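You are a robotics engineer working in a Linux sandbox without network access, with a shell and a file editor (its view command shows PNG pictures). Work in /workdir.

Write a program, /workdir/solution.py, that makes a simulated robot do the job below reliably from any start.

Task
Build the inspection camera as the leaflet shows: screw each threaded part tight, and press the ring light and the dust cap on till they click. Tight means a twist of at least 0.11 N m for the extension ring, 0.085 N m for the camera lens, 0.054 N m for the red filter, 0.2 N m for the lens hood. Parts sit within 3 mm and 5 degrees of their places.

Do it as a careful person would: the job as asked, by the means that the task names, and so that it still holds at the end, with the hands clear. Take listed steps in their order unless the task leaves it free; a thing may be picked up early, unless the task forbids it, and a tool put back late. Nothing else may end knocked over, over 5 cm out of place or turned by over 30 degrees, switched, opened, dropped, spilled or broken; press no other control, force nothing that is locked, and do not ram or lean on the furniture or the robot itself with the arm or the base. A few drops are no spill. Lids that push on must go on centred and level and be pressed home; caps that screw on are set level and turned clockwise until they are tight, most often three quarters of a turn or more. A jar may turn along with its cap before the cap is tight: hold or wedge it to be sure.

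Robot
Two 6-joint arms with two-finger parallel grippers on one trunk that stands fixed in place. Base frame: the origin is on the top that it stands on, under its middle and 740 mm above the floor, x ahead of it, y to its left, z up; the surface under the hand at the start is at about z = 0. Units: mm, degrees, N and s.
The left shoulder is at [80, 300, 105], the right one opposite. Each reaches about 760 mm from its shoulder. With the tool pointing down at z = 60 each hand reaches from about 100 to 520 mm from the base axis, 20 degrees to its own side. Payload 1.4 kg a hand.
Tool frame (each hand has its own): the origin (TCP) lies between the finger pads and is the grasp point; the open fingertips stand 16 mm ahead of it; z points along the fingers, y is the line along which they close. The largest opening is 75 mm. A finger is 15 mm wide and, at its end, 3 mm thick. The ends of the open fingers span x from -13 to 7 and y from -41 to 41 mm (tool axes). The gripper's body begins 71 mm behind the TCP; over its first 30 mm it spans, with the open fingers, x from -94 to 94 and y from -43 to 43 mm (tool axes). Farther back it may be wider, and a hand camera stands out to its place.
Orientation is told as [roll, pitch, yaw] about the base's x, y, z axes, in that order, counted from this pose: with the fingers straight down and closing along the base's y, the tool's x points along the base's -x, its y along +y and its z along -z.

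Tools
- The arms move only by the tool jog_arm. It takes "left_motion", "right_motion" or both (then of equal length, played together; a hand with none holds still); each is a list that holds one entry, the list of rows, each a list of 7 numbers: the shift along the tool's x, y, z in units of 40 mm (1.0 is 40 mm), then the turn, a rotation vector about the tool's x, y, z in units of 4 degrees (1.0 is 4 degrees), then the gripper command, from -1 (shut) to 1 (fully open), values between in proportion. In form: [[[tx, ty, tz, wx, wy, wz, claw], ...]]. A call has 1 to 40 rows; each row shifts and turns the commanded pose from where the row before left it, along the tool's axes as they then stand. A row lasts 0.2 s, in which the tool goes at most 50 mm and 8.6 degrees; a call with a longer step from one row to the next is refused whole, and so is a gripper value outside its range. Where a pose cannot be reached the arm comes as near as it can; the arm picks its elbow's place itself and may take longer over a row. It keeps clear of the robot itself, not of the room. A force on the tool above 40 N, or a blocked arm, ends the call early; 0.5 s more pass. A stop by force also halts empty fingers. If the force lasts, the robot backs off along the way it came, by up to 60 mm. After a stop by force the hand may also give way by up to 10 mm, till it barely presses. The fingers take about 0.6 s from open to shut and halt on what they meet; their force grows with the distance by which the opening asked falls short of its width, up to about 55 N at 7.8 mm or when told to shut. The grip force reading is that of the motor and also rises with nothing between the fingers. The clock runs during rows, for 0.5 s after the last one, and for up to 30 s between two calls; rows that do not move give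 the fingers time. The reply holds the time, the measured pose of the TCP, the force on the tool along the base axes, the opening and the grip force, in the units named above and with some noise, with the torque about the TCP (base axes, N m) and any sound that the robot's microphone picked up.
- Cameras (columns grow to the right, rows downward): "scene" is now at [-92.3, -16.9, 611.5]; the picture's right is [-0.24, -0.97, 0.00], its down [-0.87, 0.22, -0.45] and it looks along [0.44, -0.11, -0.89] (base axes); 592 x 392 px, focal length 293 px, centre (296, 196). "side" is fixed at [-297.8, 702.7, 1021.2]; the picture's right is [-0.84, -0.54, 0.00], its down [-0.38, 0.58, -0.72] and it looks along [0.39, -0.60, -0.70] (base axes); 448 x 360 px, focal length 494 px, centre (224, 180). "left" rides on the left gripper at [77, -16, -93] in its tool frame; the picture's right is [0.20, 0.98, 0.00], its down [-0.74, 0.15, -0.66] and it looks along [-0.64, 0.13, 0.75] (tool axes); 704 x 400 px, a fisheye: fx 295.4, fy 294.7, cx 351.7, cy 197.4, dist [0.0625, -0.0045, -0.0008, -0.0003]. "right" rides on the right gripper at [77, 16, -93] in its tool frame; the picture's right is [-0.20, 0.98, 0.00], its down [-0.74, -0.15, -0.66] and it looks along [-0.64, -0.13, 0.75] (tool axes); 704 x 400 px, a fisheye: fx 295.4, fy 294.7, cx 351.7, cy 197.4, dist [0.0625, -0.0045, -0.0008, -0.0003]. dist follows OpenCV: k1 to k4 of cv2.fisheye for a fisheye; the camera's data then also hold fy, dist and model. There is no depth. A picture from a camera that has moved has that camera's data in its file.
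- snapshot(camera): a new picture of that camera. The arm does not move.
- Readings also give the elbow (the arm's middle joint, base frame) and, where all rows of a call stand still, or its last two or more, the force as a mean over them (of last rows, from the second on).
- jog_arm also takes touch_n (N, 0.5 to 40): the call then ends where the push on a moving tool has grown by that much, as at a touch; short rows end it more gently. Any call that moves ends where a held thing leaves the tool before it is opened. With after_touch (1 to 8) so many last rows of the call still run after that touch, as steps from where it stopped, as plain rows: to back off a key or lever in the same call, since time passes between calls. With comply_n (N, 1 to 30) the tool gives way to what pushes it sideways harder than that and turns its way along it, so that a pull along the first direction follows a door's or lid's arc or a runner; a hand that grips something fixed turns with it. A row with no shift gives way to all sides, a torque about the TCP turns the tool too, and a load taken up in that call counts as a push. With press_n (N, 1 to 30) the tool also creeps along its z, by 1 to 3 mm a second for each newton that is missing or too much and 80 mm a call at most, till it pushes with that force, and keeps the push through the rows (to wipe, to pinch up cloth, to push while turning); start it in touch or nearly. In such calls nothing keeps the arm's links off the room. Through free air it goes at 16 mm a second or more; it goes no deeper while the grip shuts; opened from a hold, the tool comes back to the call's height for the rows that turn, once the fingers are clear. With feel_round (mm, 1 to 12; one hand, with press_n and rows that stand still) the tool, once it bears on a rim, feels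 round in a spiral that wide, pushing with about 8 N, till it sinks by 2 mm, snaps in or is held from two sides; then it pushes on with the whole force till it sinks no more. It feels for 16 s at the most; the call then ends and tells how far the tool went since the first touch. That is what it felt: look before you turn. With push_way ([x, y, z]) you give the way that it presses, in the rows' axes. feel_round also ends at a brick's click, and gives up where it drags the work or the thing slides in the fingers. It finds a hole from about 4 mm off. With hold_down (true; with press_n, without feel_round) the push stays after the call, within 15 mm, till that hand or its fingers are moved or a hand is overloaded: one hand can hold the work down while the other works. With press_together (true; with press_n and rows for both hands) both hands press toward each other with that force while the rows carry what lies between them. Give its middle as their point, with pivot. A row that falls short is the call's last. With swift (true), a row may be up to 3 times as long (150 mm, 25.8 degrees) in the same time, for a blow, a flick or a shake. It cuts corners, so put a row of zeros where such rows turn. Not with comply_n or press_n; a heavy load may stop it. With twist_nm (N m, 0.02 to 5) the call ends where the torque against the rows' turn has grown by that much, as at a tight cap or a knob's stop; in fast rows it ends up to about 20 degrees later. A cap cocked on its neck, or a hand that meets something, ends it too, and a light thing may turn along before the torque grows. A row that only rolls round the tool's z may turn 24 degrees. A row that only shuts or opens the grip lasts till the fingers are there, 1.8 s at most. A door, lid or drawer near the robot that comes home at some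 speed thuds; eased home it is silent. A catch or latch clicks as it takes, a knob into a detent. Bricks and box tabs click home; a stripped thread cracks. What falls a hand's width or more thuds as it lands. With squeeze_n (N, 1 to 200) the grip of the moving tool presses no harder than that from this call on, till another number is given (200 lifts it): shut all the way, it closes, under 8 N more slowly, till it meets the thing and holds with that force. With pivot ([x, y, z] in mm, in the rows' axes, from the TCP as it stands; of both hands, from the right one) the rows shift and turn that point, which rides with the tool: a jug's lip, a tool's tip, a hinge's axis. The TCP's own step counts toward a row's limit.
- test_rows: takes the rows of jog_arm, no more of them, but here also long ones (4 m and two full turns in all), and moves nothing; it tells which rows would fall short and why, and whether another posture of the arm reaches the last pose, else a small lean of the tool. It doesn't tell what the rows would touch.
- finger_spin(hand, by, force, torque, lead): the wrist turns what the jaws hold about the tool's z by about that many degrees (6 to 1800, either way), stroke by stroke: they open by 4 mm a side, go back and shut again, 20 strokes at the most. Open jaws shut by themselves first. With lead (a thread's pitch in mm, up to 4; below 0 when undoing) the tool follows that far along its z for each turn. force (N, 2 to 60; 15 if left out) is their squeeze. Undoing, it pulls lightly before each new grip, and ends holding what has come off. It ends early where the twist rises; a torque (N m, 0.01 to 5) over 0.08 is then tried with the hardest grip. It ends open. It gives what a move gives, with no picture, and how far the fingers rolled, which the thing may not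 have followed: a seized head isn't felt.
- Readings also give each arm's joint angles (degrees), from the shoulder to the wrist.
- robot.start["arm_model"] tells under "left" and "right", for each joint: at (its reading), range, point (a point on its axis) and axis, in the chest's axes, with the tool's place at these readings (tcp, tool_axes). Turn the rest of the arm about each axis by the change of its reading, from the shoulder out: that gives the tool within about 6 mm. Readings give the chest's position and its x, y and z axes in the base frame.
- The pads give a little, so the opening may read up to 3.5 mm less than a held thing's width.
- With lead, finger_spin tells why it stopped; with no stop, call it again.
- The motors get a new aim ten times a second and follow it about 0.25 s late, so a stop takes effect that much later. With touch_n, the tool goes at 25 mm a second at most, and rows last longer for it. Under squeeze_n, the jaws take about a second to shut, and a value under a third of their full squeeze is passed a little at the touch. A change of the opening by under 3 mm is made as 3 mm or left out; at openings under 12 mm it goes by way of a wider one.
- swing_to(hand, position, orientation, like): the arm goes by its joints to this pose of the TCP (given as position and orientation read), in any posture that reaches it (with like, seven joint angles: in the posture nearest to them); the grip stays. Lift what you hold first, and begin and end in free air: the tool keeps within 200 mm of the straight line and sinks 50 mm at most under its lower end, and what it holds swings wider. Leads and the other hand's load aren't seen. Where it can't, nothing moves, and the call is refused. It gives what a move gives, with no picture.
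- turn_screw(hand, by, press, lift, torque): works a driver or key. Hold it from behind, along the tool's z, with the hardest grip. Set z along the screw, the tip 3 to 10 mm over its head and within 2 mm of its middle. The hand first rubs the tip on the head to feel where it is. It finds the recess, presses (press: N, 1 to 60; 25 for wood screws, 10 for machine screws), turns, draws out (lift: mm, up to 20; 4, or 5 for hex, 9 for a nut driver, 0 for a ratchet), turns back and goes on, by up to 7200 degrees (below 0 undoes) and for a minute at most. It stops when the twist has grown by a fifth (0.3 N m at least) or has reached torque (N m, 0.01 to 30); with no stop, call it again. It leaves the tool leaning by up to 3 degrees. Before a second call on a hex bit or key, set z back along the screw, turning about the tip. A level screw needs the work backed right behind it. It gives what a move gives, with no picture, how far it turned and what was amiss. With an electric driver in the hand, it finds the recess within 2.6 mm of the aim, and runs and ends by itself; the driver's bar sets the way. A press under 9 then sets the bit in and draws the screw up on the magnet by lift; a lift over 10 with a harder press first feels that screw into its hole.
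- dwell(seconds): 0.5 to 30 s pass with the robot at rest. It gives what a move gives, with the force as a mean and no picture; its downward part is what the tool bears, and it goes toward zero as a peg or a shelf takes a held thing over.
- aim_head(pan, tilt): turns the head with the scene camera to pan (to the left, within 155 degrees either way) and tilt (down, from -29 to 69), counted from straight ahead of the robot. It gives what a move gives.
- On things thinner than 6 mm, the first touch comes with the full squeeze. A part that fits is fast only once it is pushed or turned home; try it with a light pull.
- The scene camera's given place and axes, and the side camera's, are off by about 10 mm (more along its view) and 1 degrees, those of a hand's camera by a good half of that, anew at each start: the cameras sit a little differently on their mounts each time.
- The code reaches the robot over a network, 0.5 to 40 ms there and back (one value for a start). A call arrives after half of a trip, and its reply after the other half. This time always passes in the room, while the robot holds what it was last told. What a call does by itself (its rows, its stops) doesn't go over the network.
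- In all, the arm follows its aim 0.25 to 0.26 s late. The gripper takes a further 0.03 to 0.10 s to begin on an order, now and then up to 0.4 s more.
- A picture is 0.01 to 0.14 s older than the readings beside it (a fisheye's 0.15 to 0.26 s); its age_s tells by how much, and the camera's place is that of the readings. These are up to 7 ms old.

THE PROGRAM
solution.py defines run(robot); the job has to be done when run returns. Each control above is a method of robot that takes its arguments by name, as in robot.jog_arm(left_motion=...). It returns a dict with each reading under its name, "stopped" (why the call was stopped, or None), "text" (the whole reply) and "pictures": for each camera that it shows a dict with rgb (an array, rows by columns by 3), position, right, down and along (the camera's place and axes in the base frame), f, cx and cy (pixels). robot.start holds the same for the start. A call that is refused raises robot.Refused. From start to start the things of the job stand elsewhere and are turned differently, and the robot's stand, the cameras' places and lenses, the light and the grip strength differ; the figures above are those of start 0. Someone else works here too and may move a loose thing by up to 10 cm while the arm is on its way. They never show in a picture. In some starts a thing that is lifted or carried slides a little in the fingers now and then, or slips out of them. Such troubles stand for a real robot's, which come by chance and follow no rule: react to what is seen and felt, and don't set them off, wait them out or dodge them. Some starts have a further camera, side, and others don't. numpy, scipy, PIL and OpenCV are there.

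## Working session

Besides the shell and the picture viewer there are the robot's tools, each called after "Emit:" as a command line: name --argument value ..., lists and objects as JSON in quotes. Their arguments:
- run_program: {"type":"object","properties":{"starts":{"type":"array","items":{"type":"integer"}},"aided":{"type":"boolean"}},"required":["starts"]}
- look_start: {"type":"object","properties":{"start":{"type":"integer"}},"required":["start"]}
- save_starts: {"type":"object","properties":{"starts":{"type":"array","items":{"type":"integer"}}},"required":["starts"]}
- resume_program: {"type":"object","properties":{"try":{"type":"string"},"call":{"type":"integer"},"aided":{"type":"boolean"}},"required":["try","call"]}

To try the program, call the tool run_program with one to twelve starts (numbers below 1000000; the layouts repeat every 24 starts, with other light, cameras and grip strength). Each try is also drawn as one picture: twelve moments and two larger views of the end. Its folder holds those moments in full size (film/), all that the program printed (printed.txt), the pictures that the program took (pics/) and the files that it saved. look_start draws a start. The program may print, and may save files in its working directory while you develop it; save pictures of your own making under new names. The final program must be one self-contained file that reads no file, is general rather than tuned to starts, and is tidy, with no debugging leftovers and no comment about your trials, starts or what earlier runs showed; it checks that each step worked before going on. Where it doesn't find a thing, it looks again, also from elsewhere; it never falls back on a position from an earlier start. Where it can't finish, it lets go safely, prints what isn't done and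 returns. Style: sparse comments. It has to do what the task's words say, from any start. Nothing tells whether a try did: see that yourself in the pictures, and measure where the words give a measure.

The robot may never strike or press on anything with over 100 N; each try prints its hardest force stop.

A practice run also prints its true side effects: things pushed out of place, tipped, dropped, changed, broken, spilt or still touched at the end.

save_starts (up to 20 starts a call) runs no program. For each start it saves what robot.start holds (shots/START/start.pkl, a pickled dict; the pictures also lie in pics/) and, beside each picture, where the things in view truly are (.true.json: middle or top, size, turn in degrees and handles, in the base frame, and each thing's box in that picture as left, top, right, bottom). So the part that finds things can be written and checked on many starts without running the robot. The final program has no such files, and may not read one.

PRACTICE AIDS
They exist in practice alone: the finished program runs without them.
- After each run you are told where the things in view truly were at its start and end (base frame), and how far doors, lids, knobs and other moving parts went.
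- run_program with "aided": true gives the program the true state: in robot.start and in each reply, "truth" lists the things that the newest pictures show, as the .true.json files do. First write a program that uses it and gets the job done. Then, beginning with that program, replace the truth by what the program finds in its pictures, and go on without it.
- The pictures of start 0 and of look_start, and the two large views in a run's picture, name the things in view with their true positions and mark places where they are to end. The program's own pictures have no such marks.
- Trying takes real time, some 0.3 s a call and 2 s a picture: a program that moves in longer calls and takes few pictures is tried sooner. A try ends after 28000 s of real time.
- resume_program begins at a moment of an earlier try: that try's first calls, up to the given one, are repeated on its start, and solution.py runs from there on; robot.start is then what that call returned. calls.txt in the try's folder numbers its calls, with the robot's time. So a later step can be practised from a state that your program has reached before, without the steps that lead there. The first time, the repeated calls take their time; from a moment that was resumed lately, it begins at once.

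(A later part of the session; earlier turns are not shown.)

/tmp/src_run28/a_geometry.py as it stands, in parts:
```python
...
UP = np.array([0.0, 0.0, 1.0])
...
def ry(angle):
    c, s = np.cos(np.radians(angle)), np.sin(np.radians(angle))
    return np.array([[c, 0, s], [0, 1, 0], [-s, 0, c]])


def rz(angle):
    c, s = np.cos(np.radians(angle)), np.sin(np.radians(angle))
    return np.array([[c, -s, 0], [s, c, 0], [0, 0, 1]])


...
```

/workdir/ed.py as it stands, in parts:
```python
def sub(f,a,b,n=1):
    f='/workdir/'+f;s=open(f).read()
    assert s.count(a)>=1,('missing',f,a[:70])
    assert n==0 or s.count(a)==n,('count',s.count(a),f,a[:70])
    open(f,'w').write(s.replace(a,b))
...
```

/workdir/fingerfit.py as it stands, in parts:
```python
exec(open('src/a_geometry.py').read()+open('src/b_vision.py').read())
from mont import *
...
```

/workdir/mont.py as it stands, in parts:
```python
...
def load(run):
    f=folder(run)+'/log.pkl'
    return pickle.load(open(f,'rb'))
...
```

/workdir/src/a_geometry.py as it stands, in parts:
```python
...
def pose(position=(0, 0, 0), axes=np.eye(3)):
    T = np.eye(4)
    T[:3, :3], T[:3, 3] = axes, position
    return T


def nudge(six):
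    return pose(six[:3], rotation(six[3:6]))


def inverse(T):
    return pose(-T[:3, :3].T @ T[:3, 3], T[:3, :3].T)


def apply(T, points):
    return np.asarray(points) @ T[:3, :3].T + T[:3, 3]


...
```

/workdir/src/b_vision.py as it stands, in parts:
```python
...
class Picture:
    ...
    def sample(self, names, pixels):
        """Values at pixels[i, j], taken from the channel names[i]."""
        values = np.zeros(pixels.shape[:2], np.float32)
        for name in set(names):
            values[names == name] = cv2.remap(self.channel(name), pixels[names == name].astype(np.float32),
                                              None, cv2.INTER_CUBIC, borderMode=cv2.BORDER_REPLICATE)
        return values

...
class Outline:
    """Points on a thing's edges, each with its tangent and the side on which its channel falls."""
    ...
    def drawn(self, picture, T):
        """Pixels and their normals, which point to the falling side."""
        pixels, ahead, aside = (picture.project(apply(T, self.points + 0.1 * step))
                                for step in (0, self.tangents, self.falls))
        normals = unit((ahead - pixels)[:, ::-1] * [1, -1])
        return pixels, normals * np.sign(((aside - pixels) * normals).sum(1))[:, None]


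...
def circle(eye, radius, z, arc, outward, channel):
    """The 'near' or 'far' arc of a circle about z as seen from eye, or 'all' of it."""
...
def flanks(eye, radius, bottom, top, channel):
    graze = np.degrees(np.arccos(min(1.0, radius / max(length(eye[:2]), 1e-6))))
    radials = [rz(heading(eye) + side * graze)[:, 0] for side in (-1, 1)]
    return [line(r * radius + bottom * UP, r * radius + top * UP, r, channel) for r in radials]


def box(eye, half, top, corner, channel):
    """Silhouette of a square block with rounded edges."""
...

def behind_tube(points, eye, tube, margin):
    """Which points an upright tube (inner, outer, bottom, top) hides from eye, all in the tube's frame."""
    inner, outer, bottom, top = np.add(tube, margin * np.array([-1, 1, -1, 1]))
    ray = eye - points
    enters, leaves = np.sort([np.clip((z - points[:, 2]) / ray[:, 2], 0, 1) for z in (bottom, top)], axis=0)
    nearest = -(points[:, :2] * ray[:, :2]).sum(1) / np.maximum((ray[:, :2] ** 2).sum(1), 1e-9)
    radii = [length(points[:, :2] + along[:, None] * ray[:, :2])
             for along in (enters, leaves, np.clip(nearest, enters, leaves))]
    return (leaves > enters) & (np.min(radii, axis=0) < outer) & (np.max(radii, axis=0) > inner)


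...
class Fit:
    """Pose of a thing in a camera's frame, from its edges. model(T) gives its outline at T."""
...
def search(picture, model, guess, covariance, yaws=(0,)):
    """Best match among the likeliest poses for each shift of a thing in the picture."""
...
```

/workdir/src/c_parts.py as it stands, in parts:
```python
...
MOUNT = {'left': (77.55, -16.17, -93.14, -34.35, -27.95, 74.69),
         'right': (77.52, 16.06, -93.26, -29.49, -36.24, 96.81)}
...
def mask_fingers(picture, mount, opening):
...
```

Emit:
run_program --starts '[64,65,66,67,68,69,70,71,72,73,74,75]' --aided false

```text
start 64: the program ran to its end; ended at 1343 s after 803 calls; force stops 0; side effects: none; picture: runs/029_start64/film.png
truly, at the start (base frame, mm): camera body middle [251.0, 66.0, 24.0], turned -126.0 degrees; diffuser ring middle [291.0, -253.0, 6.0], turned 94.0 degrees; extension ring middle [154.0, 198.0, 8.0], turned 148.0 degrees; camera lens middle [299.0, -105.0, 19.0], turned 66.0 degrees; red filter middle [349.0, -9.0, 6.0], turned 45.0 degrees; ring light middle [158.0, -182.0, 29.0], turned -166.0 degrees; lens hood middle [60.0, -84.0, 11.0], turned 172.0 degrees; dust cap middle [269.0, 262.0, 10.0], turned 58.0 degrees; leaflet middle [531.0, -122.0, 133.0], turned -92.0 degrees
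truly, at the end (base frame, mm): camera body middle [189.0, 13.0, 24.0], turned 126.0 degrees; diffuser ring middle [193.0, 15.0, 100.0], turned 91.0 degrees; extension ring middle [193.0, 15.0, 52.0], turned 51.0 degrees; camera lens middle [193.0, 15.0, 75.0], turned 19.0 degrees; red filter middle [193.0, 15.0, 97.0], turned 18.0 degrees; ring light middle [193.0, 15.0, 71.0], turned -13.0 degrees; lens hood middle [193.0, 15.0, 104.0], turned -38.0 degrees; dust cap middle [193.0, 15.0, 120.0], turned -8.0 degrees; leaflet middle [531.0, -122.0, 133.0], turned -92.0 degrees
The camera is built.

start 65: the program ran to its end; ended at 1041 s after 578 calls; force stops 0; side effects: none; picture: runs/029_start65/film.png
truly, at the start (base frame, mm): camera body middle [283.0, -20.0, 24.0], turned 150.0 degrees; diffuser ring middle [208.0, -261.0, 6.0], turned -109.0 degrees; extension ring middle [128.0, -67.0, 8.0], turned -32.0 degrees; camera lens middle [172.0, -134.0, 19.0], turned -33.0 degrees; red filter middle [362.0, -116.0, 6.0], turned 115.0 degrees; ring light middle [293.0, -204.0, 29.0], turned -49.0 degrees; lens hood middle [326.0, -310.0, 11.0], turned 102.0 degrees; dust cap middle [159.0, 0.0, 10.0], turned 176.0 degrees; leaflet middle [563.0, -65.0, 133.0], turned -92.0 degrees
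truly, at the end (base frame, mm): camera body middle [262.0, -6.0, 24.0], turned 47.0 degrees; diffuser ring middle [265.0, -8.0, 100.0], turned -139.0 degrees; extension ring middle [265.0, -9.0, 52.0], turned -76.0 degrees; camera lens middle [265.0, -9.0, 75.0], turned -127.0 degrees; red filter middle [265.0, -9.0, 97.0], turned 89.0 degrees; ring light middle [265.0, -9.0, 71.0], turned -66.0 degrees; lens hood middle [265.0, -9.0, 104.0], turned 122.0 degrees; dust cap middle [265.0, -9.0, 120.0], turned 160.0 degrees
The camera is built.

start 66: the program ran to its end; ended at 1153 s after 628 calls; force stops 0; side effects: none; picture: runs/029_start66/film.png
truly, at the start (base frame, mm): camera body middle [128.0, -118.0, 24.0], turned 160.0 degrees; diffuser ring middle [177.0, 70.0, 6.0], turned 105.0 degrees; extension ring middle [219.0, -82.0, 8.0], turned 85.0 degrees; camera lens middle [274.0, 303.0, 19.0], turned -44.0 degrees; red filter middle [245.0, 73.0, 6.0], turned 111.0 degrees; ring light middle [51.0, 131.0, 29.0], turned 71.0 degrees; lens hood middle [322.0, 64.0, 11.0], turned 62.0 degrees; dust cap middle [394.0, 343.0, 10.0], turned -71.0 degrees; leaflet middle [516.0, 36.0, 133.0], turned -87.0 degrees
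truly, at the end (base frame, mm): camera body middle [226.0, 192.0, 24.0], turned -61.0 degrees; diffuser ring middle [222.0, 190.0, 100.0], turned 67.0 degrees; extension ring middle [222.0, 190.0, 52.0], turned 171.0 degrees; camera lens middle [222.0, 190.0, 75.0], turned 17.0 degrees; red filter middle [222.0, 190.0, 97.0], turned -35.0 degrees; ring light middle [222.0, 190.0, 71.0], turned 99.0 degrees; lens hood middle [222.0, 190.0, 104.0], turned 14.0 degrees; dust cap middle [222.0, 190.0, 120.0], turned 159.0 degrees
The camera is built.

start 67: the program ran to its end; ended at 1136 s after 628 calls; force stops 0; side effects: none; picture: runs/029_start67/film.png
truly, at the start (base frame, mm): camera body middle [281.0, 163.0, 24.0], turned 79.0 degrees; diffuser ring middle [321.0, -91.0, 6.0], turned -105.0 degrees; extension ring middle [116.0, -184.0, 8.0], turned 144.0 degrees; camera lens middle [186.0, 187.0, 19.0], turned -63.0 degrees; red filter middle [372.0, -22.0, 6.0], turned 5.0 degrees; ring light middle [153.0, 10.0, 29.0], turned 162.0 degrees; lens hood middle [286.0, 2.0, 11.0], turned 63.0 degrees; dust cap middle [377.0, 116.0, 10.0], turned 137.0 degrees; leaflet middle [587.0, -84.0, 133.0], turned -90.0 degrees
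truly, at the end (base frame, mm): camera body middle [289.0, 181.0, 24.0], turned -48.0 degrees; diffuser ring middle [285.0, 178.0, 100.0], turned -170.0 degrees; extension ring middle [285.0, 178.0, 52.0], turned -123.0 degrees; camera lens middle [285.0, 178.0, 75.0], turned -172.0 degrees; red filter middle [285.0, 178.0, 97.0], turned -55.0 degrees; ring light middle [285.0, 178.0, 71.0], turned 176.0 degrees; lens hood middle [285.0, 178.0, 104.0], turned 46.0 degrees; dust cap middle [285.0, 178.0, 120.0], turned 66.0 degrees
The camera is built.

start 68: the program ran to its end; ended at 1076 s after 602 calls; force stops 0; side effects: none; picture: runs/029_start68/film.png
truly, at the start (base frame, mm): camera body middle [295.0, -55.0, 24.0], turned 94.0 degrees; diffuser ring middle [181.0, -323.0, 6.0], turned 16.0 degrees; extension ring middle [376.0, -100.0, 8.0], turned 173.0 degrees; camera lens middle [147.0, 164.0, 19.0], turned -153.0 degrees; red filter middle [408.0, 63.0, 6.0], turned 29.0 degrees; ring light middle [294.0, 123.0, 29.0], turned -52.0 degrees; lens hood middle [170.0, -59.0, 11.0], turned 163.0 degrees; dust cap middle [185.0, 281.0, 10.0], turned -67.0 degrees; leaflet middle [564.0, -124.0, 133.0], turned -89.0 degrees
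truly, at the end (base frame, mm): camera body middle [168.0, 40.0, 24.0], turned -28.0 degrees; diffuser ring middle [166.0, 37.0, 100.0], turned 80.0 degrees; extension ring middle [165.0, 36.0, 52.0], turned 103.0 degrees; camera lens middle [165.0, 36.0, 75.0], turned 122.0 degrees; red filter middle [165.0, 36.0, 97.0], turned -61.0 degrees; ring light middle [165.0, 36.0, 71.0], turned -130.0 degrees; lens hood middle [165.0, 36.0, 104.0], turned -15.0 degrees; dust cap middle [165.0, 36.0, 120.0], turned -164.0 degrees
The camera is built.

start 69: the program ran to its end; ended at 1037 s after 563 calls; force stops 0; side effects: none; picture: runs/029_start69/film.png
truly, at the start (base frame, mm): camera body middle [232.0, -71.0, 24.0], turned 64.0 degrees; diffuser ring middle [287.0, 79.0, 6.0], turned -124.0 degrees; extension ring middle [348.0, 9.0, 8.0], turned 17.0 degrees; camera lens middle [309.0, 227.0, 19.0], turned -20.0 degrees; red filter middle [400.0, 296.0, 6.0], turned -168.0 degrees; ring light middle [362.0, -85.0, 29.0], turned 25.0 degrees; lens hood middle [82.0, 93.0, 11.0], turned -149.0 degrees; dust cap middle [189.0, 89.0, 10.0], turned -19.0 degrees; leaflet middle [555.0, 153.0, 133.0], turned -96.0 degrees
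truly, at the end (base frame, mm): camera body middle [211.0, -24.0, 24.0], turned -11.0 degrees; diffuser ring middle [210.0, -28.0, 100.0], turned 147.0 degrees; extension ring middle [210.0, -28.0, 52.0], turned -52.0 degrees; camera lens middle [210.0, -28.0, 75.0], turned -145.0 degrees; red filter middle [210.0, -28.0, 97.0], turned 69.0 degrees; ring light middle [210.0, -28.0, 71.0], turned 3.0 degrees; lens hood middle [210.0, -28.0, 104.0], turned -123.0 degrees; dust cap middle [210.0, -28.0, 120.0], turned -97.0 degrees; leaflet middle [555.0, 153.0, 133.0], turned -96.0 degrees
The camera is built.

start 70: the program ran to its end; ended at 1097 s after 592 calls; force stops 0; side effects: none; picture: runs/029_start70/film.png
truly, at the start (base frame, mm): camera body middle [280.0, 201.0, 24.0], turned -19.0 degrees; diffuser ring middle [351.0, -313.0, 6.0], turned 173.0 degrees; extension ring middle [294.0, 29.0, 8.0], turned -114.0 degrees; camera lens middle [408.0, -116.0, 19.0], turned -143.0 degrees; red filter middle [237.0, -14.0, 6.0], turned -74.0 degrees; ring light middle [313.0, -127.0, 29.0], turned -162.0 degrees; lens hood middle [234.0, -245.0, 11.0], turned 146.0 degrees; dust cap middle [379.0, 83.0, 10.0], turned -155.0 degrees; leaflet middle [568.0, -133.0, 133.0], turned -86.0 degrees
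truly, at the end (base frame, mm): camera body middle [158.0, 25.0, 24.0], turned 114.0 degrees; diffuser ring middle [162.0, 26.0, 100.0], turned -178.0 degrees; camera lens middle [162.0, 27.0, 75.0], turned -158.0 degrees; red filter middle [162.0, 27.0, 97.0], turned -125.0 degrees; ring light middle [162.0, 27.0, 71.0], turned -170.0 degrees; lens hood middle [162.0, 27.0, 104.0], turned -177.0 degrees; dust cap middle [162.0, 27.0, 120.0], turned 98.0 degrees
The camera is built.

start 71: the program ran to its end; ended at 1057 s after 566 calls; force stops 0; side effects: none; picture: runs/029_start71/film.png
truly, at the start (base frame, mm): camera body middle [393.0, -154.0, 24.0], turned -112.0 degrees; diffuser ring middle [253.0, 99.0, 6.0], turned 121.0 degrees; extension ring middle [256.0, 189.0, 8.0], turned 145.0 degrees; camera lens middle [90.0, 12.0, 19.0], turned -170.0 degrees; red filter middle [280.0, -8.0, 6.0], turned -89.0 degrees; ring light middle [292.0, -234.0, 29.0], turned -49.0 degrees; lens hood middle [208.0, -135.0, 11.0], turned -141.0 degrees; dust cap middle [328.0, 199.0, 10.0], turned 171.0 degrees; leaflet middle [591.0, 44.0, 133.0], turned -90.0 degrees
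truly, at the end (base frame, mm): camera body middle [185.0, -28.0, 24.0], turned -117.0 degrees; diffuser ring middle [180.0, -26.0, 100.0], turned 23.0 degrees; extension ring middle [181.0, -26.0, 52.0], turned 2.0 degrees; camera lens middle [181.0, -26.0, 75.0], turned -151.0 degrees; red filter middle [181.0, -26.0, 97.0], turned -105.0 degrees; ring light middle [181.0, -26.0, 71.0], turned -52.0 degrees; lens hood middle [181.0, -26.0, 104.0], turned -16.0 degrees; dust cap middle [181.0, -26.0, 120.0], turned 49.0 degrees
The camera is built.

start 72: the program ran to its end; ended at 1051 s after 571 calls; force stops 0; side effects: none; picture: runs/029_start72/film.png
truly, at the start (base frame, mm): camera body middle [89.0, -106.0, 24.0], turned 114.0 degrees; diffuser ring middle [378.0, -255.0, 6.0], turned 76.0 degrees; extension ring middle [168.0, 156.0, 8.0], turned 165.0 degrees; camera lens middle [395.0, -145.0, 19.0], turned 46.0 degrees; red filter middle [291.0, 92.0, 6.0], turned -101.0 degrees; ring light middle [376.0, -381.0, 29.0], turned 28.0 degrees; lens hood middle [325.0, -163.0, 11.0], turned -89.0 degrees; dust cap middle [263.0, 14.0, 10.0], turned -123.0 degrees; leaflet middle [571.0, -112.0, 133.0], turned -89.0 degrees
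truly, at the end (base frame, mm): camera body middle [193.0, -15.0, 24.0], turned -63.0 degrees; diffuser ring middle [189.0, -17.0, 100.0], turned 36.0 degrees; extension ring middle [189.0, -17.0, 52.0], turned 8.0 degrees; camera lens middle [189.0, -17.0, 75.0], turned 57.0 degrees; red filter middle [189.0, -17.0, 97.0], turned 158.0 degrees; ring light middle [189.0, -17.0, 71.0], turned 35.0 degrees; lens hood middle [189.0, -17.0, 104.0], turned -101.0 degrees; dust cap middle [189.0, -17.0, 120.0], turned -172.0 degrees
The camera is built.

start 73: the program ran to its end; ended at 1333 s after 736 calls; force stops 0; side effects: none; picture: runs/029_start73/film.png
truly, at the start (base frame, mm): camera body middle [252.0, 6.0, 24.0], turned -109.0 degrees; diffuser ring middle [368.0, -150.0, 6.0], turned 34.0 degrees; extension ring middle [173.0, 75.0, 8.0], turned -133.0 degrees; camera lens middle [377.0, -34.0, 19.0], turned 10.0 degrees; red filter middle [260.0, 250.0, 6.0], turned -70.0 degrees; ring light middle [256.0, 96.0, 29.0], turned -53.0 degrees; lens hood middle [256.0, -167.0, 11.0], turned -143.0 degrees; dust cap middle [388.0, 105.0, 10.0], turned -41.0 degrees; leaflet middle [564.0, -11.0, 133.0], turned -88.0 degrees
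truly, at the end (base frame, mm): camera body middle [245.0, -6.0, 24.0], turned -1.0 degrees; diffuser ring middle [245.0, -10.0, 100.0], turned -21.0 degrees; extension ring middle [245.0, -10.0, 52.0], turned -53.0 degrees; camera lens middle [245.0, -10.0, 75.0], turned 127.0 degrees; red filter middle [245.0, -10.0, 97.0], turned 20.0 degrees; ring light middle [245.0, -10.0, 71.0], turned -107.0 degrees; lens hood middle [245.0, -10.0, 104.0], turned -169.0 degrees; dust cap middle [245.0, -10.0, 120.0], turned -142.0 degrees
The camera is built.

start 74: the program ran to its end; ended at 1045 s after 549 calls; force stops 0; side effects: none; picture: runs/029_start74/film.png
truly, at the start (base frame, mm): camera body middle [389.0, -68.0, 24.0], turned -180.0 degrees; diffuser ring middle [209.0, -95.0, 6.0], turned 96.0 degrees; extension ring middle [249.0, -170.0, 8.0], turned -155.0 degrees; camera lens middle [167.0, 43.0, 19.0], turned 43.0 degrees; red filter middle [319.0, -12.0, 6.0], turned -99.0 degrees; ring light middle [126.0, -141.0, 29.0], turned -82.0 degrees; lens hood middle [298.0, -253.0, 11.0], turned -105.0 degrees; dust cap middle [321.0, 98.0, 10.0], turned 137.0 degrees; leaflet middle [571.0, -121.0, 133.0], turned -86.0 degrees
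truly, at the end (base frame, mm): camera body middle [227.0, -1.0, 24.0], turned 169.0 degrees; diffuser ring middle [228.0, 3.0, 100.0], turned -116.0 degrees; extension ring middle [228.0, 3.0, 52.0], turned 149.0 degrees; camera lens middle [228.0, 3.0, 75.0], turned 47.0 degrees; red filter middle [228.0, 3.0, 97.0], turned -143.0 degrees; ring light middle [228.0, 3.0, 71.0], turned -83.0 degrees; lens hood middle [228.0, 3.0, 104.0], turned -83.0 degrees; dust cap middle [228.0, 3.0, 120.0], turned 115.0 degrees
The camera is built.

start 75: the program ran to its end; ended at 1299 s after 728 calls; force stops 0; side effects: none; picture: runs/029_start75/film.png
truly, at the start (base frame, mm): camera body middle [147.0, -59.0, 24.0], turned -84.0 degrees; diffuser ring middle [337.0, -222.0, 6.0], turned -43.0 degrees; extension ring middle [353.0, 204.0, 8.0], turned -16.0 degrees; camera lens middle [223.0, 209.0, 19.0], turned 4.0 degrees; red filter middle [159.0, 214.0, 6.0], turned -178.0 degrees; ring light middle [333.0, -85.0, 29.0], turned -64.0 degrees; lens hood middle [223.0, 94.0, 11.0], turned -133.0 degrees; dust cap middle [225.0, 1.0, 10.0], turned 90.0 degrees; leaflet middle [526.0, 46.0, 133.0], turned -90.0 degrees
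truly, at the end (base frame, mm): camera body middle [155.0, 24.0, 24.0], turned 112.0 degrees; diffuser ring middle [160.0, 26.0, 100.0], turned -79.0 degrees; extension ring middle [160.0, 25.0, 52.0], turned 53.0 degrees; camera lens middle [160.0, 25.0, 75.0], turned -161.0 degrees; red filter middle [160.0, 25.0, 97.0], turned 71.0 degrees; ring light middle [160.0, 25.0, 71.0], turned -141.0 degrees; lens hood middle [160.0, 25.0, 104.0], turned -129.0 degrees; dust cap middle [160.0, 25.0, 120.0], turned -41.0 degrees
The camera is built.
```

View /workdir/runs/029_start70/film.png

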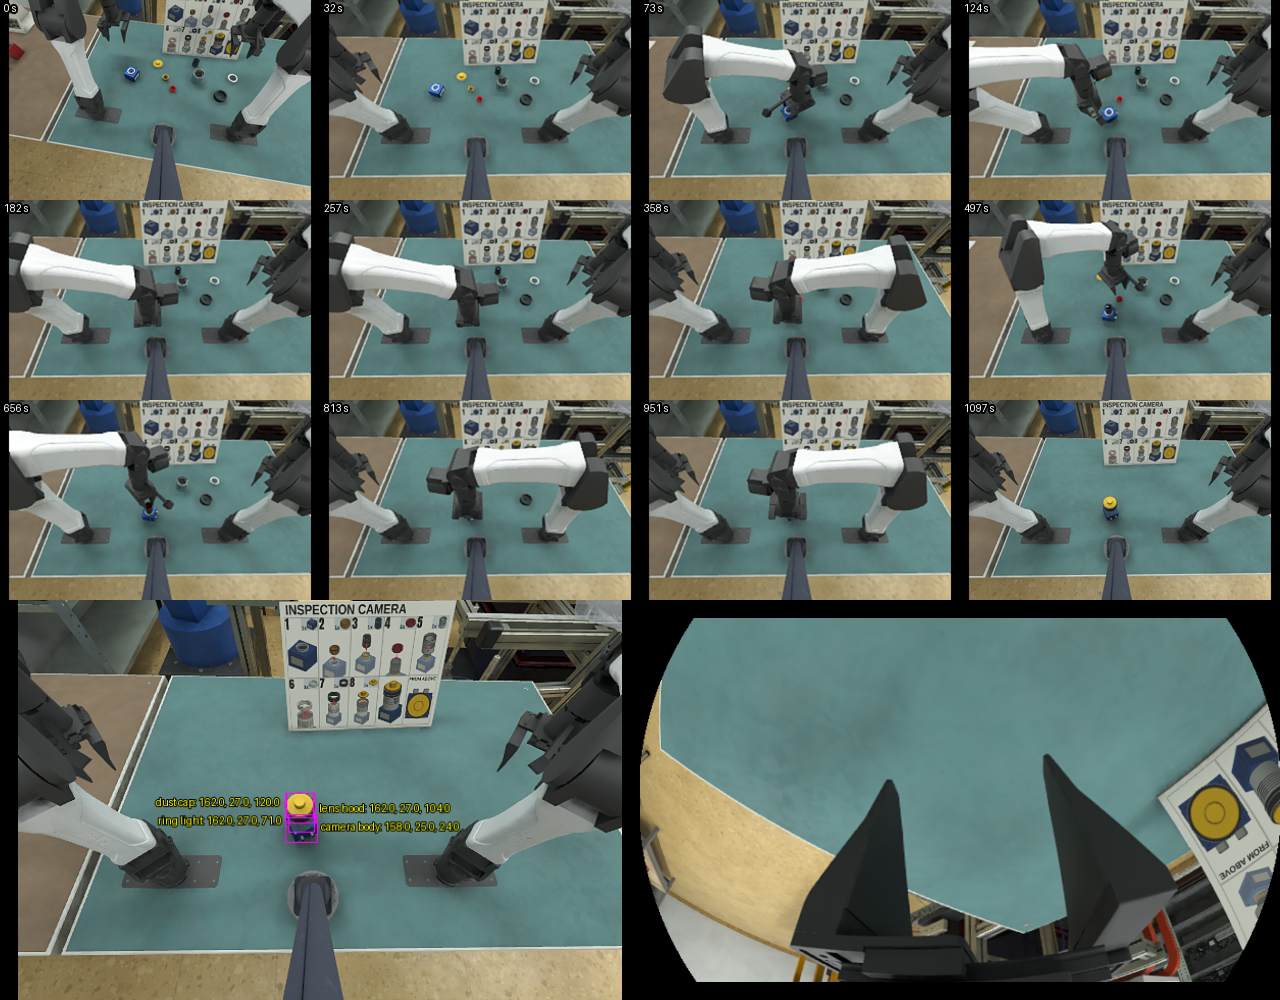

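```bash
cd /workdir; ls runs/029_start70; head -c 1500 runs/029_start70/calls.txt; cat devlog.py; cat sm.sh dv.sh; cat cl.py fm.py; du -sh runs; df -h . | tail -1
```

```text
calls.txt
film
film.png
pics
printed.txt
solution.py
1 1.2 s swing_to
2 2.5 s jog_arm
3 2.6 s snapshot
4 3.9 s jog_arm
5 3.9 s snapshot
6 5.3 s swing_to
7 6.4 s jog_arm
8 6.4 s snapshot
9 7.7 s jog_arm
10 7.7 s snapshot
11 9.0 s aim_head
12 9.0 s snapshot
13 13.8 s jog_arm
14 14.5 s swing_to
15 14.6 s snapshot
16 19.4 s jog_arm
17 20.1 s swing_to
18 20.2 s snapshot
19 26.9 s jog_arm
20 27.6 s swing_to
21 27.6 s snapshot
22 32.1 s jog_arm
23 32.8 s swing_to
24 36.0 s jog_arm
25 36.7 s swing_to
26 36.8 s snapshot
27 41.0 s jog_arm
28 41.8 s swing_to
29 41.8 s snapshot
30 48.5 s jog_arm
31 49.2 s swing_to
32 49.2 s snapshot
33 54.8 s jog_arm
34 55.5 s swing_to
35 59.9 s jog_arm
36 60.6 s swing_to
37 60.6 s snapshot
38 62.6 s jog_arm
39 62.7 s snapshot
40 64.9 s jog_arm
41 64.9 s snapshot
42 66.1 s jog_arm
43 67.9 s jog_arm
44 67.9 s snapshot
45 72.9 s jog_arm
46 72.9 s snapshot
47 74.5 s jog_arm
48 76.4 s jog_arm
49 77.8 s jog_arm
50 78.7 s jog_arm
51 79.8 s jog_arm
52 82.0 s jog_arm
53 82.0 s snapshot
54 87.3 s jog_arm
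55 88.0 s swing_to
56 88.1 s snapshot
57 89.2 s jog_arm
58 90.1 s jog_arm
59 92.8 s jog_arm
60 98.8 s jog_arm
61 99.5 s swing_to
62 100.6 s aim_head
63 100.6 s snapshot
64 106.9 s jog_arm
65 107.7 s swing_to
66 107.7 s snapshot
67 110.0 s jog_arm
68 110.0 s snapshot
69 112.0 s jog_arm
70 112.0 s snapshot
71 113.8 s jog_arm
72 115.4 s jog_arm
73 117.1 s jog_arm
74 118.9 s jog_arm
75 118.9 s snapshot
76 119.4 s test_rows
77 123.5 s jog_arm
78 124.3 s swing_to
79 124.3 s snapshot
80 124.7 s test_rows
81 127.0 s jog_ar
# ---- development only
import pickle
np.set_printoptions(precision=2,suppress=True,linewidth=220)
STD=('stopped','text','time','chest position','chest axes','head pan, tilt','truth','pictures','arm_model','taken')
REC=None
def fmt(x):
    if isinstance(x,(float,np.floating)): return '%.2f'%x
    if isinstance(x,np.ndarray): return '['+' '.join('%.2f'%v for v in x.ravel())+']'
    return str(x)
LINES=[]
def log(*a): LINES.append(' '.join(['c%d'%len(REC.log) if REC else '']+[fmt(x) for x in a]))
def log_fit(picture,part,model,fit,taken,belief):
    if REC is None: return
    uv=picture.project(apply(fit.pose,model(fit.pose).points))
    e=[e for e in REC.log if e['call']=='snapshot'][-1]
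    e.setdefault('fits',[]).append(dict(name=part.name,uv=uv[picture.shows(uv)].astype(np.float32),support=fit.support,count=fit.count,taken=taken,surprise=getattr(belief,'surprise',0),pose=fit.pose))
class Rec:
    def __init__(s,robot):
        s._r=robot;s.start=robot.start;s.Refused=robot.Refused;s.log=[];s.tag='';s.truth={t['name']:t for t in robot.start.get('truth') or []}
    def __getattr__(s,n):
        f=getattr(s._r,n)
        def g(**k):
            try: r=f(**k)
            except s.Refused as e:
                s.log.append(dict(call=n,args=k,tag=s.tag,r={}));log('REFUSED',n,e);raise
            q=dict(r);q['pictures']={c:{**{k:v for k,v in p.items() if k!='rgb'},'png':cv2.imencode('.png',np.asarray(p['rgb'],np.uint8))[1]} for c,p in r.get('pictures',{}).items()}
            s.log.append(dict(call=n,args=k,tag=s.tag,r=q))
            for t in r.get('truth') or []: s.truth[t['name']]=t
            extra={k:v for k,v in r.items() if k not in STD and not k.startswith(('left_','right_')) and 'allow a turn' not in k}
            if (extra or r.get('stopped')) and n!='test_rows': log('  !',n,(r.get('stopped') or '')[:110],{k:v for k,v in extra.items() if not k.startswith('stopped')} or '')
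            return r
        return g
    def save(s): open('dev.txt','w').write('\n'.join(LINES)+'\n');pickle.dump(dict(start=s.start,log=s.log),open('log.pkl','wb'))
def true_pose(t):
    c=np.array(t['centre'],float);R=rz(t['yaw'])
    if t['name']=='camera body': c=c-4.5*R[:,1]
    return pose([c[0],c[1],t['foot_top_z'][0]],R)
def tru(*parts):
    return ' | '.join('%s %s y%d t%d'%(p.name.split()[-1],'%.0f,%.0f,%.0f'%tuple(true_pose(t)[:3,3]),t['yaw'],t['tilt']) for p in parts for t in [REC.truth.get(p.name)] if t)
def run(robot):
    global REC
    REC=Rec(robot)
    try: main(REC)
    except Exception:
        import traceback;log('CRASH',traceback.format_exc());print('CRASH')
    finally: REC.save()
def st(job,arm,part,tag):
    r=arm.reply;h=arm.hand
    foot=(arm.tool()@job.belief.pose(part)) if arm.holding else arm.tool()
    a,b=(true_pose(REC.truth[p.name])[:3,3] if p.name in REC.truth else np.zeros(3) for p in(part,BODY));g=lambda p,k:REC.truth.get(p.name,{}).get(k,0)
    log(tag,'[%.1f %.1f %.1f]'%tuple(foot[:3,3]-job.place_of(BODY)),'r%.0f'%arm.stance()[0],'F%.0f'%r.get(h+'_mean force',r[h+'_ft_force'])[2],'T',r[h+'_ft_torque'][2],'true %.0f,%.0f,%.0f'%tuple(a-b),'t%d y%d | %.0f,%.0f y%d'%(g(part,'tilt'),wrap(g(part,'yaw')-g(BODY,'yaw')),b[0],b[1],g(BODY,'yaw')))
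#!/bin/bash
# sm.sh RUN : short summary
for d in /workdir/runs/$(printf %03d $1)_start${2:-*}; do echo "== ${d##*/} tight: $(grep 'tight after' $d/dev.txt | awk '{printf "%d ",$4}') meas: $(grep "[0-9] measured" $d/dev.txt | sed 's/.* \([01]\.[0-9]*\) \[.*/\1/' | tr '\n' ' ') unsettled $(grep -c unsettled $d/dev.txt) short $(grep -cE "tested [0-9]+ [0-9]+ [a-z]" $d/dev.txt) carried $(grep carried $d/dev.txt | awk '{printf "%s ",substr($3 $4,1,3) substr($4,1,2)}')"; grep -E 'TROUBLE|again|GONE|CRASH|REFUSED|bad grip|resync|  !|Error' $d/dev.txt | grep -vE "snap|click" | sed 's/; the commanded pose.*//' | cut -c1-${W:-140}; done
#!/bin/bash
# dv.sh RUN START [grep -v pattern]
for d in /workdir/runs/$(printf %03d $1)_start${2:-*}; do echo "== ${d##*/}"; grep -vE "spot|fingers|${3:-  turned}" $d/dev.txt | sed 's/; the commanded pose.*//' | cut -c1-${W:-130}; done
from mont import *
d=load(sys.argv[1]);h=sys.argv[4];names=sys.argv[5:] or ['camera body']
for c in range(int(sys.argv[2]),int(sys.argv[3])+1):
    e=d['log'][c-1];r=e['r'];T={t['name']:t for t in r.get('truth') or []}
    print(c,e['call'][:4],len(e['args'].get(h+'_motion',[[]])[0]) or '',*[x for x in (r.get(h+'_position'),r.get(h+'_joint angles') and [round(a) for a in np.delete(r[h+'_joint angles'],2)],r.get(h+'_opening'),r.get('heard')) if x is not None],*[(T[n]['centre'],T[n]['tilt']) for n in names if n in T and e['call']!='snapshot'],*['%s %.2f'%(f['name'].split()[-1],f['support']) for f in e.get('fits',[])])
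# python3 fm.py "RUN.START:calls RUN.START:calls" [cols] [scale] [crop] [nodots]
from mont import *
cols=int(sys.argv[2]) if len(sys.argv)>2 else 3;z=float(sys.argv[3]) if len(sys.argv)>3 else 1.5
crop=eval('np.s_['+(sys.argv[4] if len(sys.argv)>4 and sys.argv[4] else '60:330,215:485')+']')
ims=[];lb=[]
for item in sys.argv[1].split():
  run,sel=item.split(':');d=load(run)
  for c in np.ravel(eval(sel)):
    e=d['log'][c-1] if c<=len(d['log']) else {'call':''}
    if e['call']!='snapshot': continue
    p=list(e['r']['pictures'].values())[0];im=cv2.imdecode(p['png'],1)[crop]
    im=cv2.resize((255*(im/255.)**.75).astype(np.uint8),None,fx=z,fy=z,interpolation=cv2.INTER_CUBIC);s=str(c)
    for f in e.get('fits',[]) if len(sys.argv)<6 else []:
        for u in f['uv'][::2]: cv2.circle(im,tuple(np.rint((u-[crop[1].start or 0,crop[0].start or 0]+.5)*z-.5).astype(int).tolist()),1,(255,0,255) if f['taken'] else (255,60,0),-1)
    fs=e.get('fits',[]);fs=fs[:1]+fs[1:][-1:]
    s+=''.join(' %s %.2f/%d/%.0f%s'%(f['name'].split()[-1][:4],f['support'],f['count'],f['surprise'],'' if f['taken'] else 'X') for f in fs)
    ims.append(np.ascontiguousarray(im[::-1,::-1] if 'scene' not in e['r']['pictures'] else im));lb.append(s)
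montage(ims,cols,labels=lb);print(len(ims))
8.1G	runs
/dev/vda        252G   11G   71G  13% /
```

```bash
cd /workdir; export OMP_NUM_THREADS=1; cat mont.py fr.py; W=150 ./dv.sh 25 32 | head -40; python3 - <<'E'
from mont import *
d=load('25.32')
print([(i+1,list(e['r']['pictures'])[0]) for i,e in enumerate(d['log']) if e['call']=='snapshot' and i>40])
E
```

```text
import sys,pickle,glob,cv2,numpy as np
def folder(run):
    a,_,b=str(run).partition('.')
    return sorted(glob.glob(f'/workdir/runs/{int(a):03d}_'+(f'start{b}' if b else '*')))[0]
def load(run):
    f=folder(run)+'/log.pkl'
    return pickle.load(open(f,'rb'))
def pics(run):
    d=load(run);out=[]
    for i,e in enumerate(d['log']):
        for c,p in e['r'].get('pictures',{}).items():
            p=dict(p,cam=c,i=i+1,tag=e['tag'],truth=e['r'].get('truth'))
            if 'png' in p: p['rgb']=cv2.imdecode(p['png'],1)
            out.append(p)
    return out
def montage(ims,cols=2,scale=1,name='v/a.png',labels=None):
    h=max(i.shape[0] for i in ims);w=max(i.shape[1] for i in ims)
    rows=-(-len(ims)//cols);m=np.zeros((rows*h,cols*w,3),np.uint8)
    for k,i in enumerate(ims): m[k//cols*h:k//cols*h+i.shape[0],k%cols*w:k%cols*w+i.shape[1]]=i
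    m=cv2.resize(m,None,fx=scale,fy=scale,interpolation=cv2.INTER_CUBIC)
    for k,l in enumerate(labels or []): cv2.putText(m,str(l),(int(k%cols*w*scale)+3,int(k//cols*h*scale)+13),0,.45,(255,255,0),1)
    cv2.imwrite('/workdir/'+name,m[...,::-1])
if __name__=='__main__':
    P=pics(sys.argv[1]);sel=eval(sys.argv[2]) if len(sys.argv)>2 and sys.argv[2]!='all' else range(len(P))
    cols=int(sys.argv[3]) if len(sys.argv)>3 else 2;sc=float(sys.argv[4]) if len(sys.argv)>4 else 1
    crop=eval('np.s_['+sys.argv[5]+']') if len(sys.argv)>5 else np.s_[:,:]
    sel=[k for k in sel if k<len(P)]
    print(len(P))
    montage([P[k]['rgb'][crop] for k in sel],cols,sc,labels=[f"{k} c{P[k]['i']} {P[k]['cam']} {P[k]['tag']}" for k in sel])
import glob,pickle,types,sys,os
m=types.ModuleType('sol');sys.modules['sol']=m
exec(''.join(open(f).read() for f in sorted(glob.glob('/workdir/src/[a-z]_*.py'))+['/workdir/devlog.py']),m.__dict__)
from sol import *
def moves(F):
    c='/tmp/mv_'+F.split('/')[-1]+'.pkl'
    if os.path.exists(c): return pickle.load(open(c,'rb'))
    d=pickle.load(open(F+'/log.pkl','rb'));T={};Q={};out=[]
    for i,e in enumerate(d['log']):
        a,r=e['args'],e['r']
        if not r: continue
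        if e['call']=='swing_to':
            h=a['hand'];T[h]=read_pose({h+'_position':a['position'],h+'_orientation':a['orientation']},h);Q[h]=joints_for(h,read_pose(r,h))
        if e['call']=='jog_arm':
            h='left' if 'left_motion' in a else 'right';aims=[joints_for(h,T[h])]
            for row in a[h+'_motion'][0]:
                T[h]=T[h]@nudge(np.array(row[:6])*[40,40,40,4,4,4]);aims.append(joints_for(h,T[h]))
            q=joints_for(h,read_pose(r,h))
            if not r['stopped']: out.append(dict(c=i+1,h=h,aims=np.array(aims),q0=Q[h],q=q,F=np.array(r.get(h+'_mean force',r[h+'_ft_force'])),open=r[h+'_opening']))
            Q[h]=q
    pickle.dump(out,open(c,'wb'));return out
if __name__=='__main__':
  for F in sorted(sum([glob.glob('/workdir/runs/%03d_*'%int(a)) for a in sys.argv[1:]],[])):
    M=moves(F)
    for h in SIDE:
        up=[[] for _ in range(6)];dn=[[] for _ in range(6)]
        for v in M:
            A=v['aims']
            if v['h']!=h or len(A)<8 or np.abs(A[-1]-A[-4]).max()>.01 or abs(v['F'][2])>4: continue
            for j in range(6):
                s=np.sign(v['q'][j]-v['q0'][j])
                if abs(v['q'][j]-v['q0'][j])>1 and (s*A[:,j]).max()<s*A[-1,j]+.02: (up if s>0 else dn)[j].append(A[-1,j]-v['q'][j])
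        if sum(map(len,up))>60:
            u=np.array([np.median(x) if x else np.nan for x in up]);w=np.array([np.median(x) if x else np.nan for x in dn])
            print(F[-11:],h[0],'fr',(u-w)/2,'sag',-(u+w)/2, np.array([np.std(x) for x in up]))
== 025_start32
c51 picked camera body right 116.82 0.00 55.80
c54   ! jog_arm stopped in row 11 (right hand): the held thing left the tool
c55 TROUBLE the camera body is not where it was ring 240,-56,0 y-5 t0 | body 157,25,0 y76 t180
c72 picked extension ring right 84.00 0.00 30.00
c75 tested 10 0 
c77 TROUBLE the camera body is not where it was ring 148,-26,68 y37 t0 | body 157,25,0 y76 t180
c79 tested 16 0 
c84 tested 20 0 
c102 picked extension ring right 108.00 0.00 29.80
c105 tested 23 0 
c107 TROUBLE the camera body is not where it was ring 159,-33,68 y39 t0 | body 157,25,0 y76 t180
c109 tested 16 0 
c114 tested 20 0 
c131 picked extension ring right 108.00 0.00 29.70
c134 tested 23 0 
c136 TROUBLE the camera body is not where it was ring 159,-32,65 y42 t1 | body 157,25,0 y76 t180
c138 tested 16 0 
c143 tested 20 7 
c144 tested 20 0 
c154 tested 2 7 
c155 tested 3 0 
c162 picked extension ring right 108.00 0.00 29.70
c165 tested 23 0 
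c167 TROUBLE the camera body is not where it was ring 161,-31,69 y42 t0 | body 157,25,0 y76 t180
c169 tested 16 0 
c174 tested 20 7 
c175 tested 20 0 
c185 tested 2 7 
c186 tested 3 0 
c193 picked extension ring right 108.00 0.00 29.60
c196 tested 23 0 
c198 TROUBLE the camera body is not where it was ring 160,-32,64 y42 t1 | body 157,25,0 y76 t180
c200 tested 16 0 
c205 tested 20 7 
c206 tested 20 0 
c216 tested 2 7 
c217 tested 2 0 
c224 picked extension ring right 108.00 0.00 29.60
c227 tested 23 0 
[(42, 'right'), (44, 'right'), (46, 'right'), (48, 'right'), (53, 'right'), (62, 'scene'), (64, 'right'), (67, 'right'), (69, 'right'), (74, 'right'), (77, 'right'), (83, 'scene'), (86, 'right'), (93, 'right'), (95, 'right'), (98, 'right'), (100, 'right'), (104, 'right'), (107, 'right'), (113, 'scene'), (116, 'right'), (123, 'right'), (125, 'right'), (127, 'right'), (129, 'right'), (133, 'right'), (136, 'right'), (142, 'scene'), (146, 'right'), (153, 'right'), (157, 'right'), (159, 'right'), (161, 'right'), (164, 'right'), (167, 'right'), (173, 'scene'), (177, 'right'), (184, 'right'), (188, 'right'), (190, 'right'), (192, 'right'), (195, 'right'), (198, 'right'), (204, 'scene'), (208, 'right'), (215, 'right'), (219, 'right'), (221, 'right'), (223, 'right'), (226, 'right'), (229, 'right'), (234, 'right'), (241, 'right'), (245, 'scene')]
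```

```bash
cd /workdir; export OMP_NUM_THREADS=1; python3 fm.py "25.32:[42,44,77,107,95,153]" 3 1.3 "30:330,190:510" nodots
```

```text
6
```

View /workdir/v/a.png

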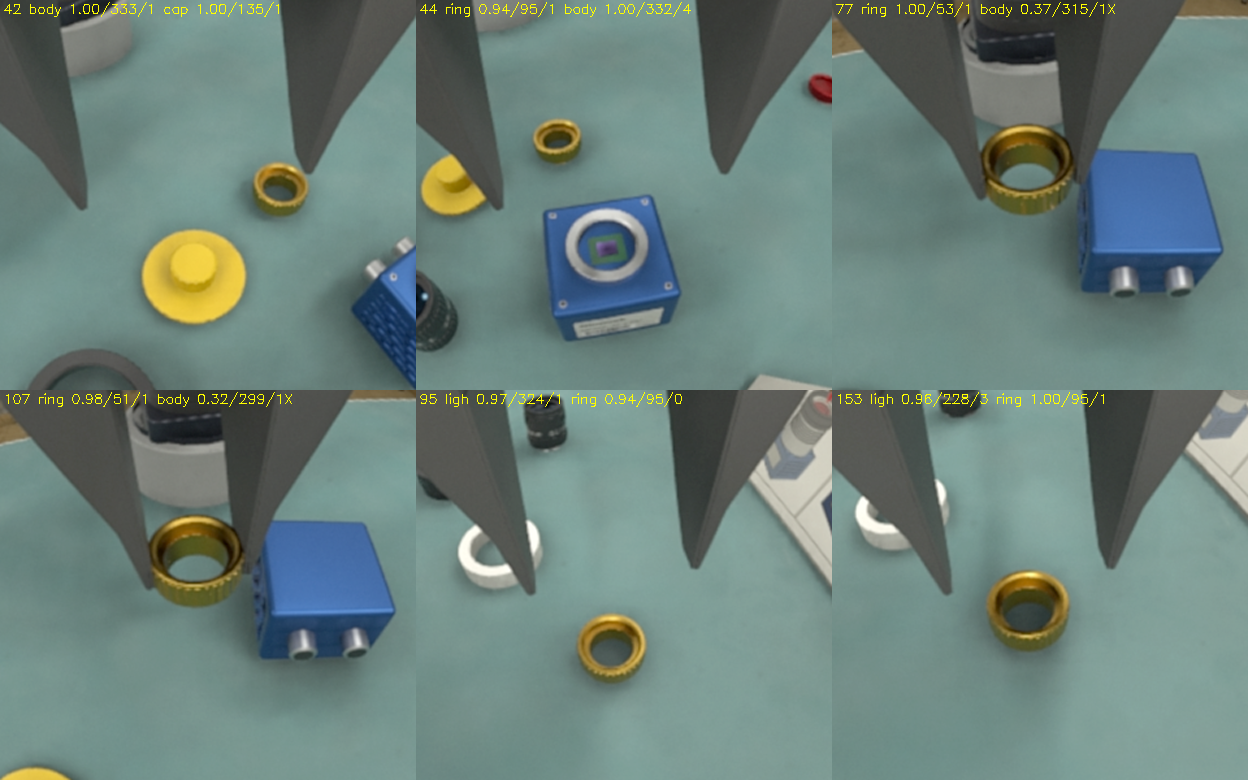

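```bash
cd /workdir; export OMP_NUM_THREADS=1; cat ed.py; python3 - <<'E'
from ed import *
f='src/b_vision.py'
sub(f,'''def behind_tube(''','''def shifted(T, pieces):
    return [(apply(T, points), tangents @ T[:3, :3].T, falls @ T[:3, :3].T, channel)
            for points, tangents, falls, channel in pieces]


def behind_tube(''')
E
cat > t_sock.py <<'E'
from fr import *
from mont import load
from scipy.optimize import minimize
d=load('25.32');V=[]
for c in (77,107,136,167,198):
    r=d['log'][c-1]['r'];p=dict(r['pictures']['right']);p['rgb']=cv2.imdecode(p['png'],1);pic=Picture(p)
    mask_fingers(pic,nudge(MOUNT['right']),30)
    g=[f for f in d['log'][c-1]['fits'] if f['name']=='camera body'][-1]['pose']
    model=lambda T:Outline([(*q,'b') for q in shifted(L,box(apply(inverse(L),inverse(T)[:3,3]),27.9,41,4,'blue'))])
    L=pose(48*UP,ry(180));doubt=np.diag(np.square([10,10,1,1,1,8]))
    fit=Fit(pic,model,search(pic,model,g,doubt,range(-45,45,5)),doubt)
    T=max((fit.pose@pose(axes=rz(y)) for y in (0,90,180,270)),key=lambda T:inverse(T)[0,3])@L
    print(c,fit.support,fit.count,inverse(T)[:3,3]);V.append((pic,T))
def out(x,T):
    y,z,r,h,ri=x;P=[]
    for s in(-1,1):
        S=pose([-28,s*y,z],ry(-90));e=apply(inverse(T@S),[0,0,0])
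        P+=shifted(S,flanks(e,r,0,h,'grey')+[circle(e,ri,h,'all',-1,'pale')])
    return Outline([(*q,'b') for q in P])
def cost(x):
    t=0
    for pic,T in V:
        o=out(x,T);px,n=o.drawn(pic,T);a,b=(pic.sample(o.channels,(px+k*n)[:,None]) for k in(-1,1));t+=(a-b).mean()
    return -t
best=min((minimize(cost,[13,z,5.5,9,3.5],method='Nelder-Mead') for z in(10,14,18,22)),key=lambda r:r.fun);print(best.x,best.fun)
E
python3 t_sock.py
```

```text
def sub(f,a,b,n=1):
    f='/workdir/'+f;s=open(f).read()
    assert s.count(a)>=1,('missing',f,a[:70])
    assert n==0 or s.count(a)==n,('count',s.count(a),f,a[:70])
    open(f,'w').write(s.replace(a,b))
def cut(f,a,z,b=''):
    f='/workdir/'+f;s=open(f).read();i=s.index(a);j=s.index(z,i+1) if z else len(s)
    open(f,'w').write(s[:i]+b+s[j:])
77 0.8427672955974843 159 [ -96.72  -45.68 -129.43]
107 0.8263888888888888 144 [-108.51  -51.69 -126.89]
136 0.8461538461538461 143 [-107.97  -49.79 -126.63]
167 0.8439716312056738 141 [-109.96  -48.57 -126.37]
198 0.8285714285714286 140 [-109.37  -49.43 -125.62]
[11.87 16.08  5.91  9.55  4.03] -143.08433532714844
```

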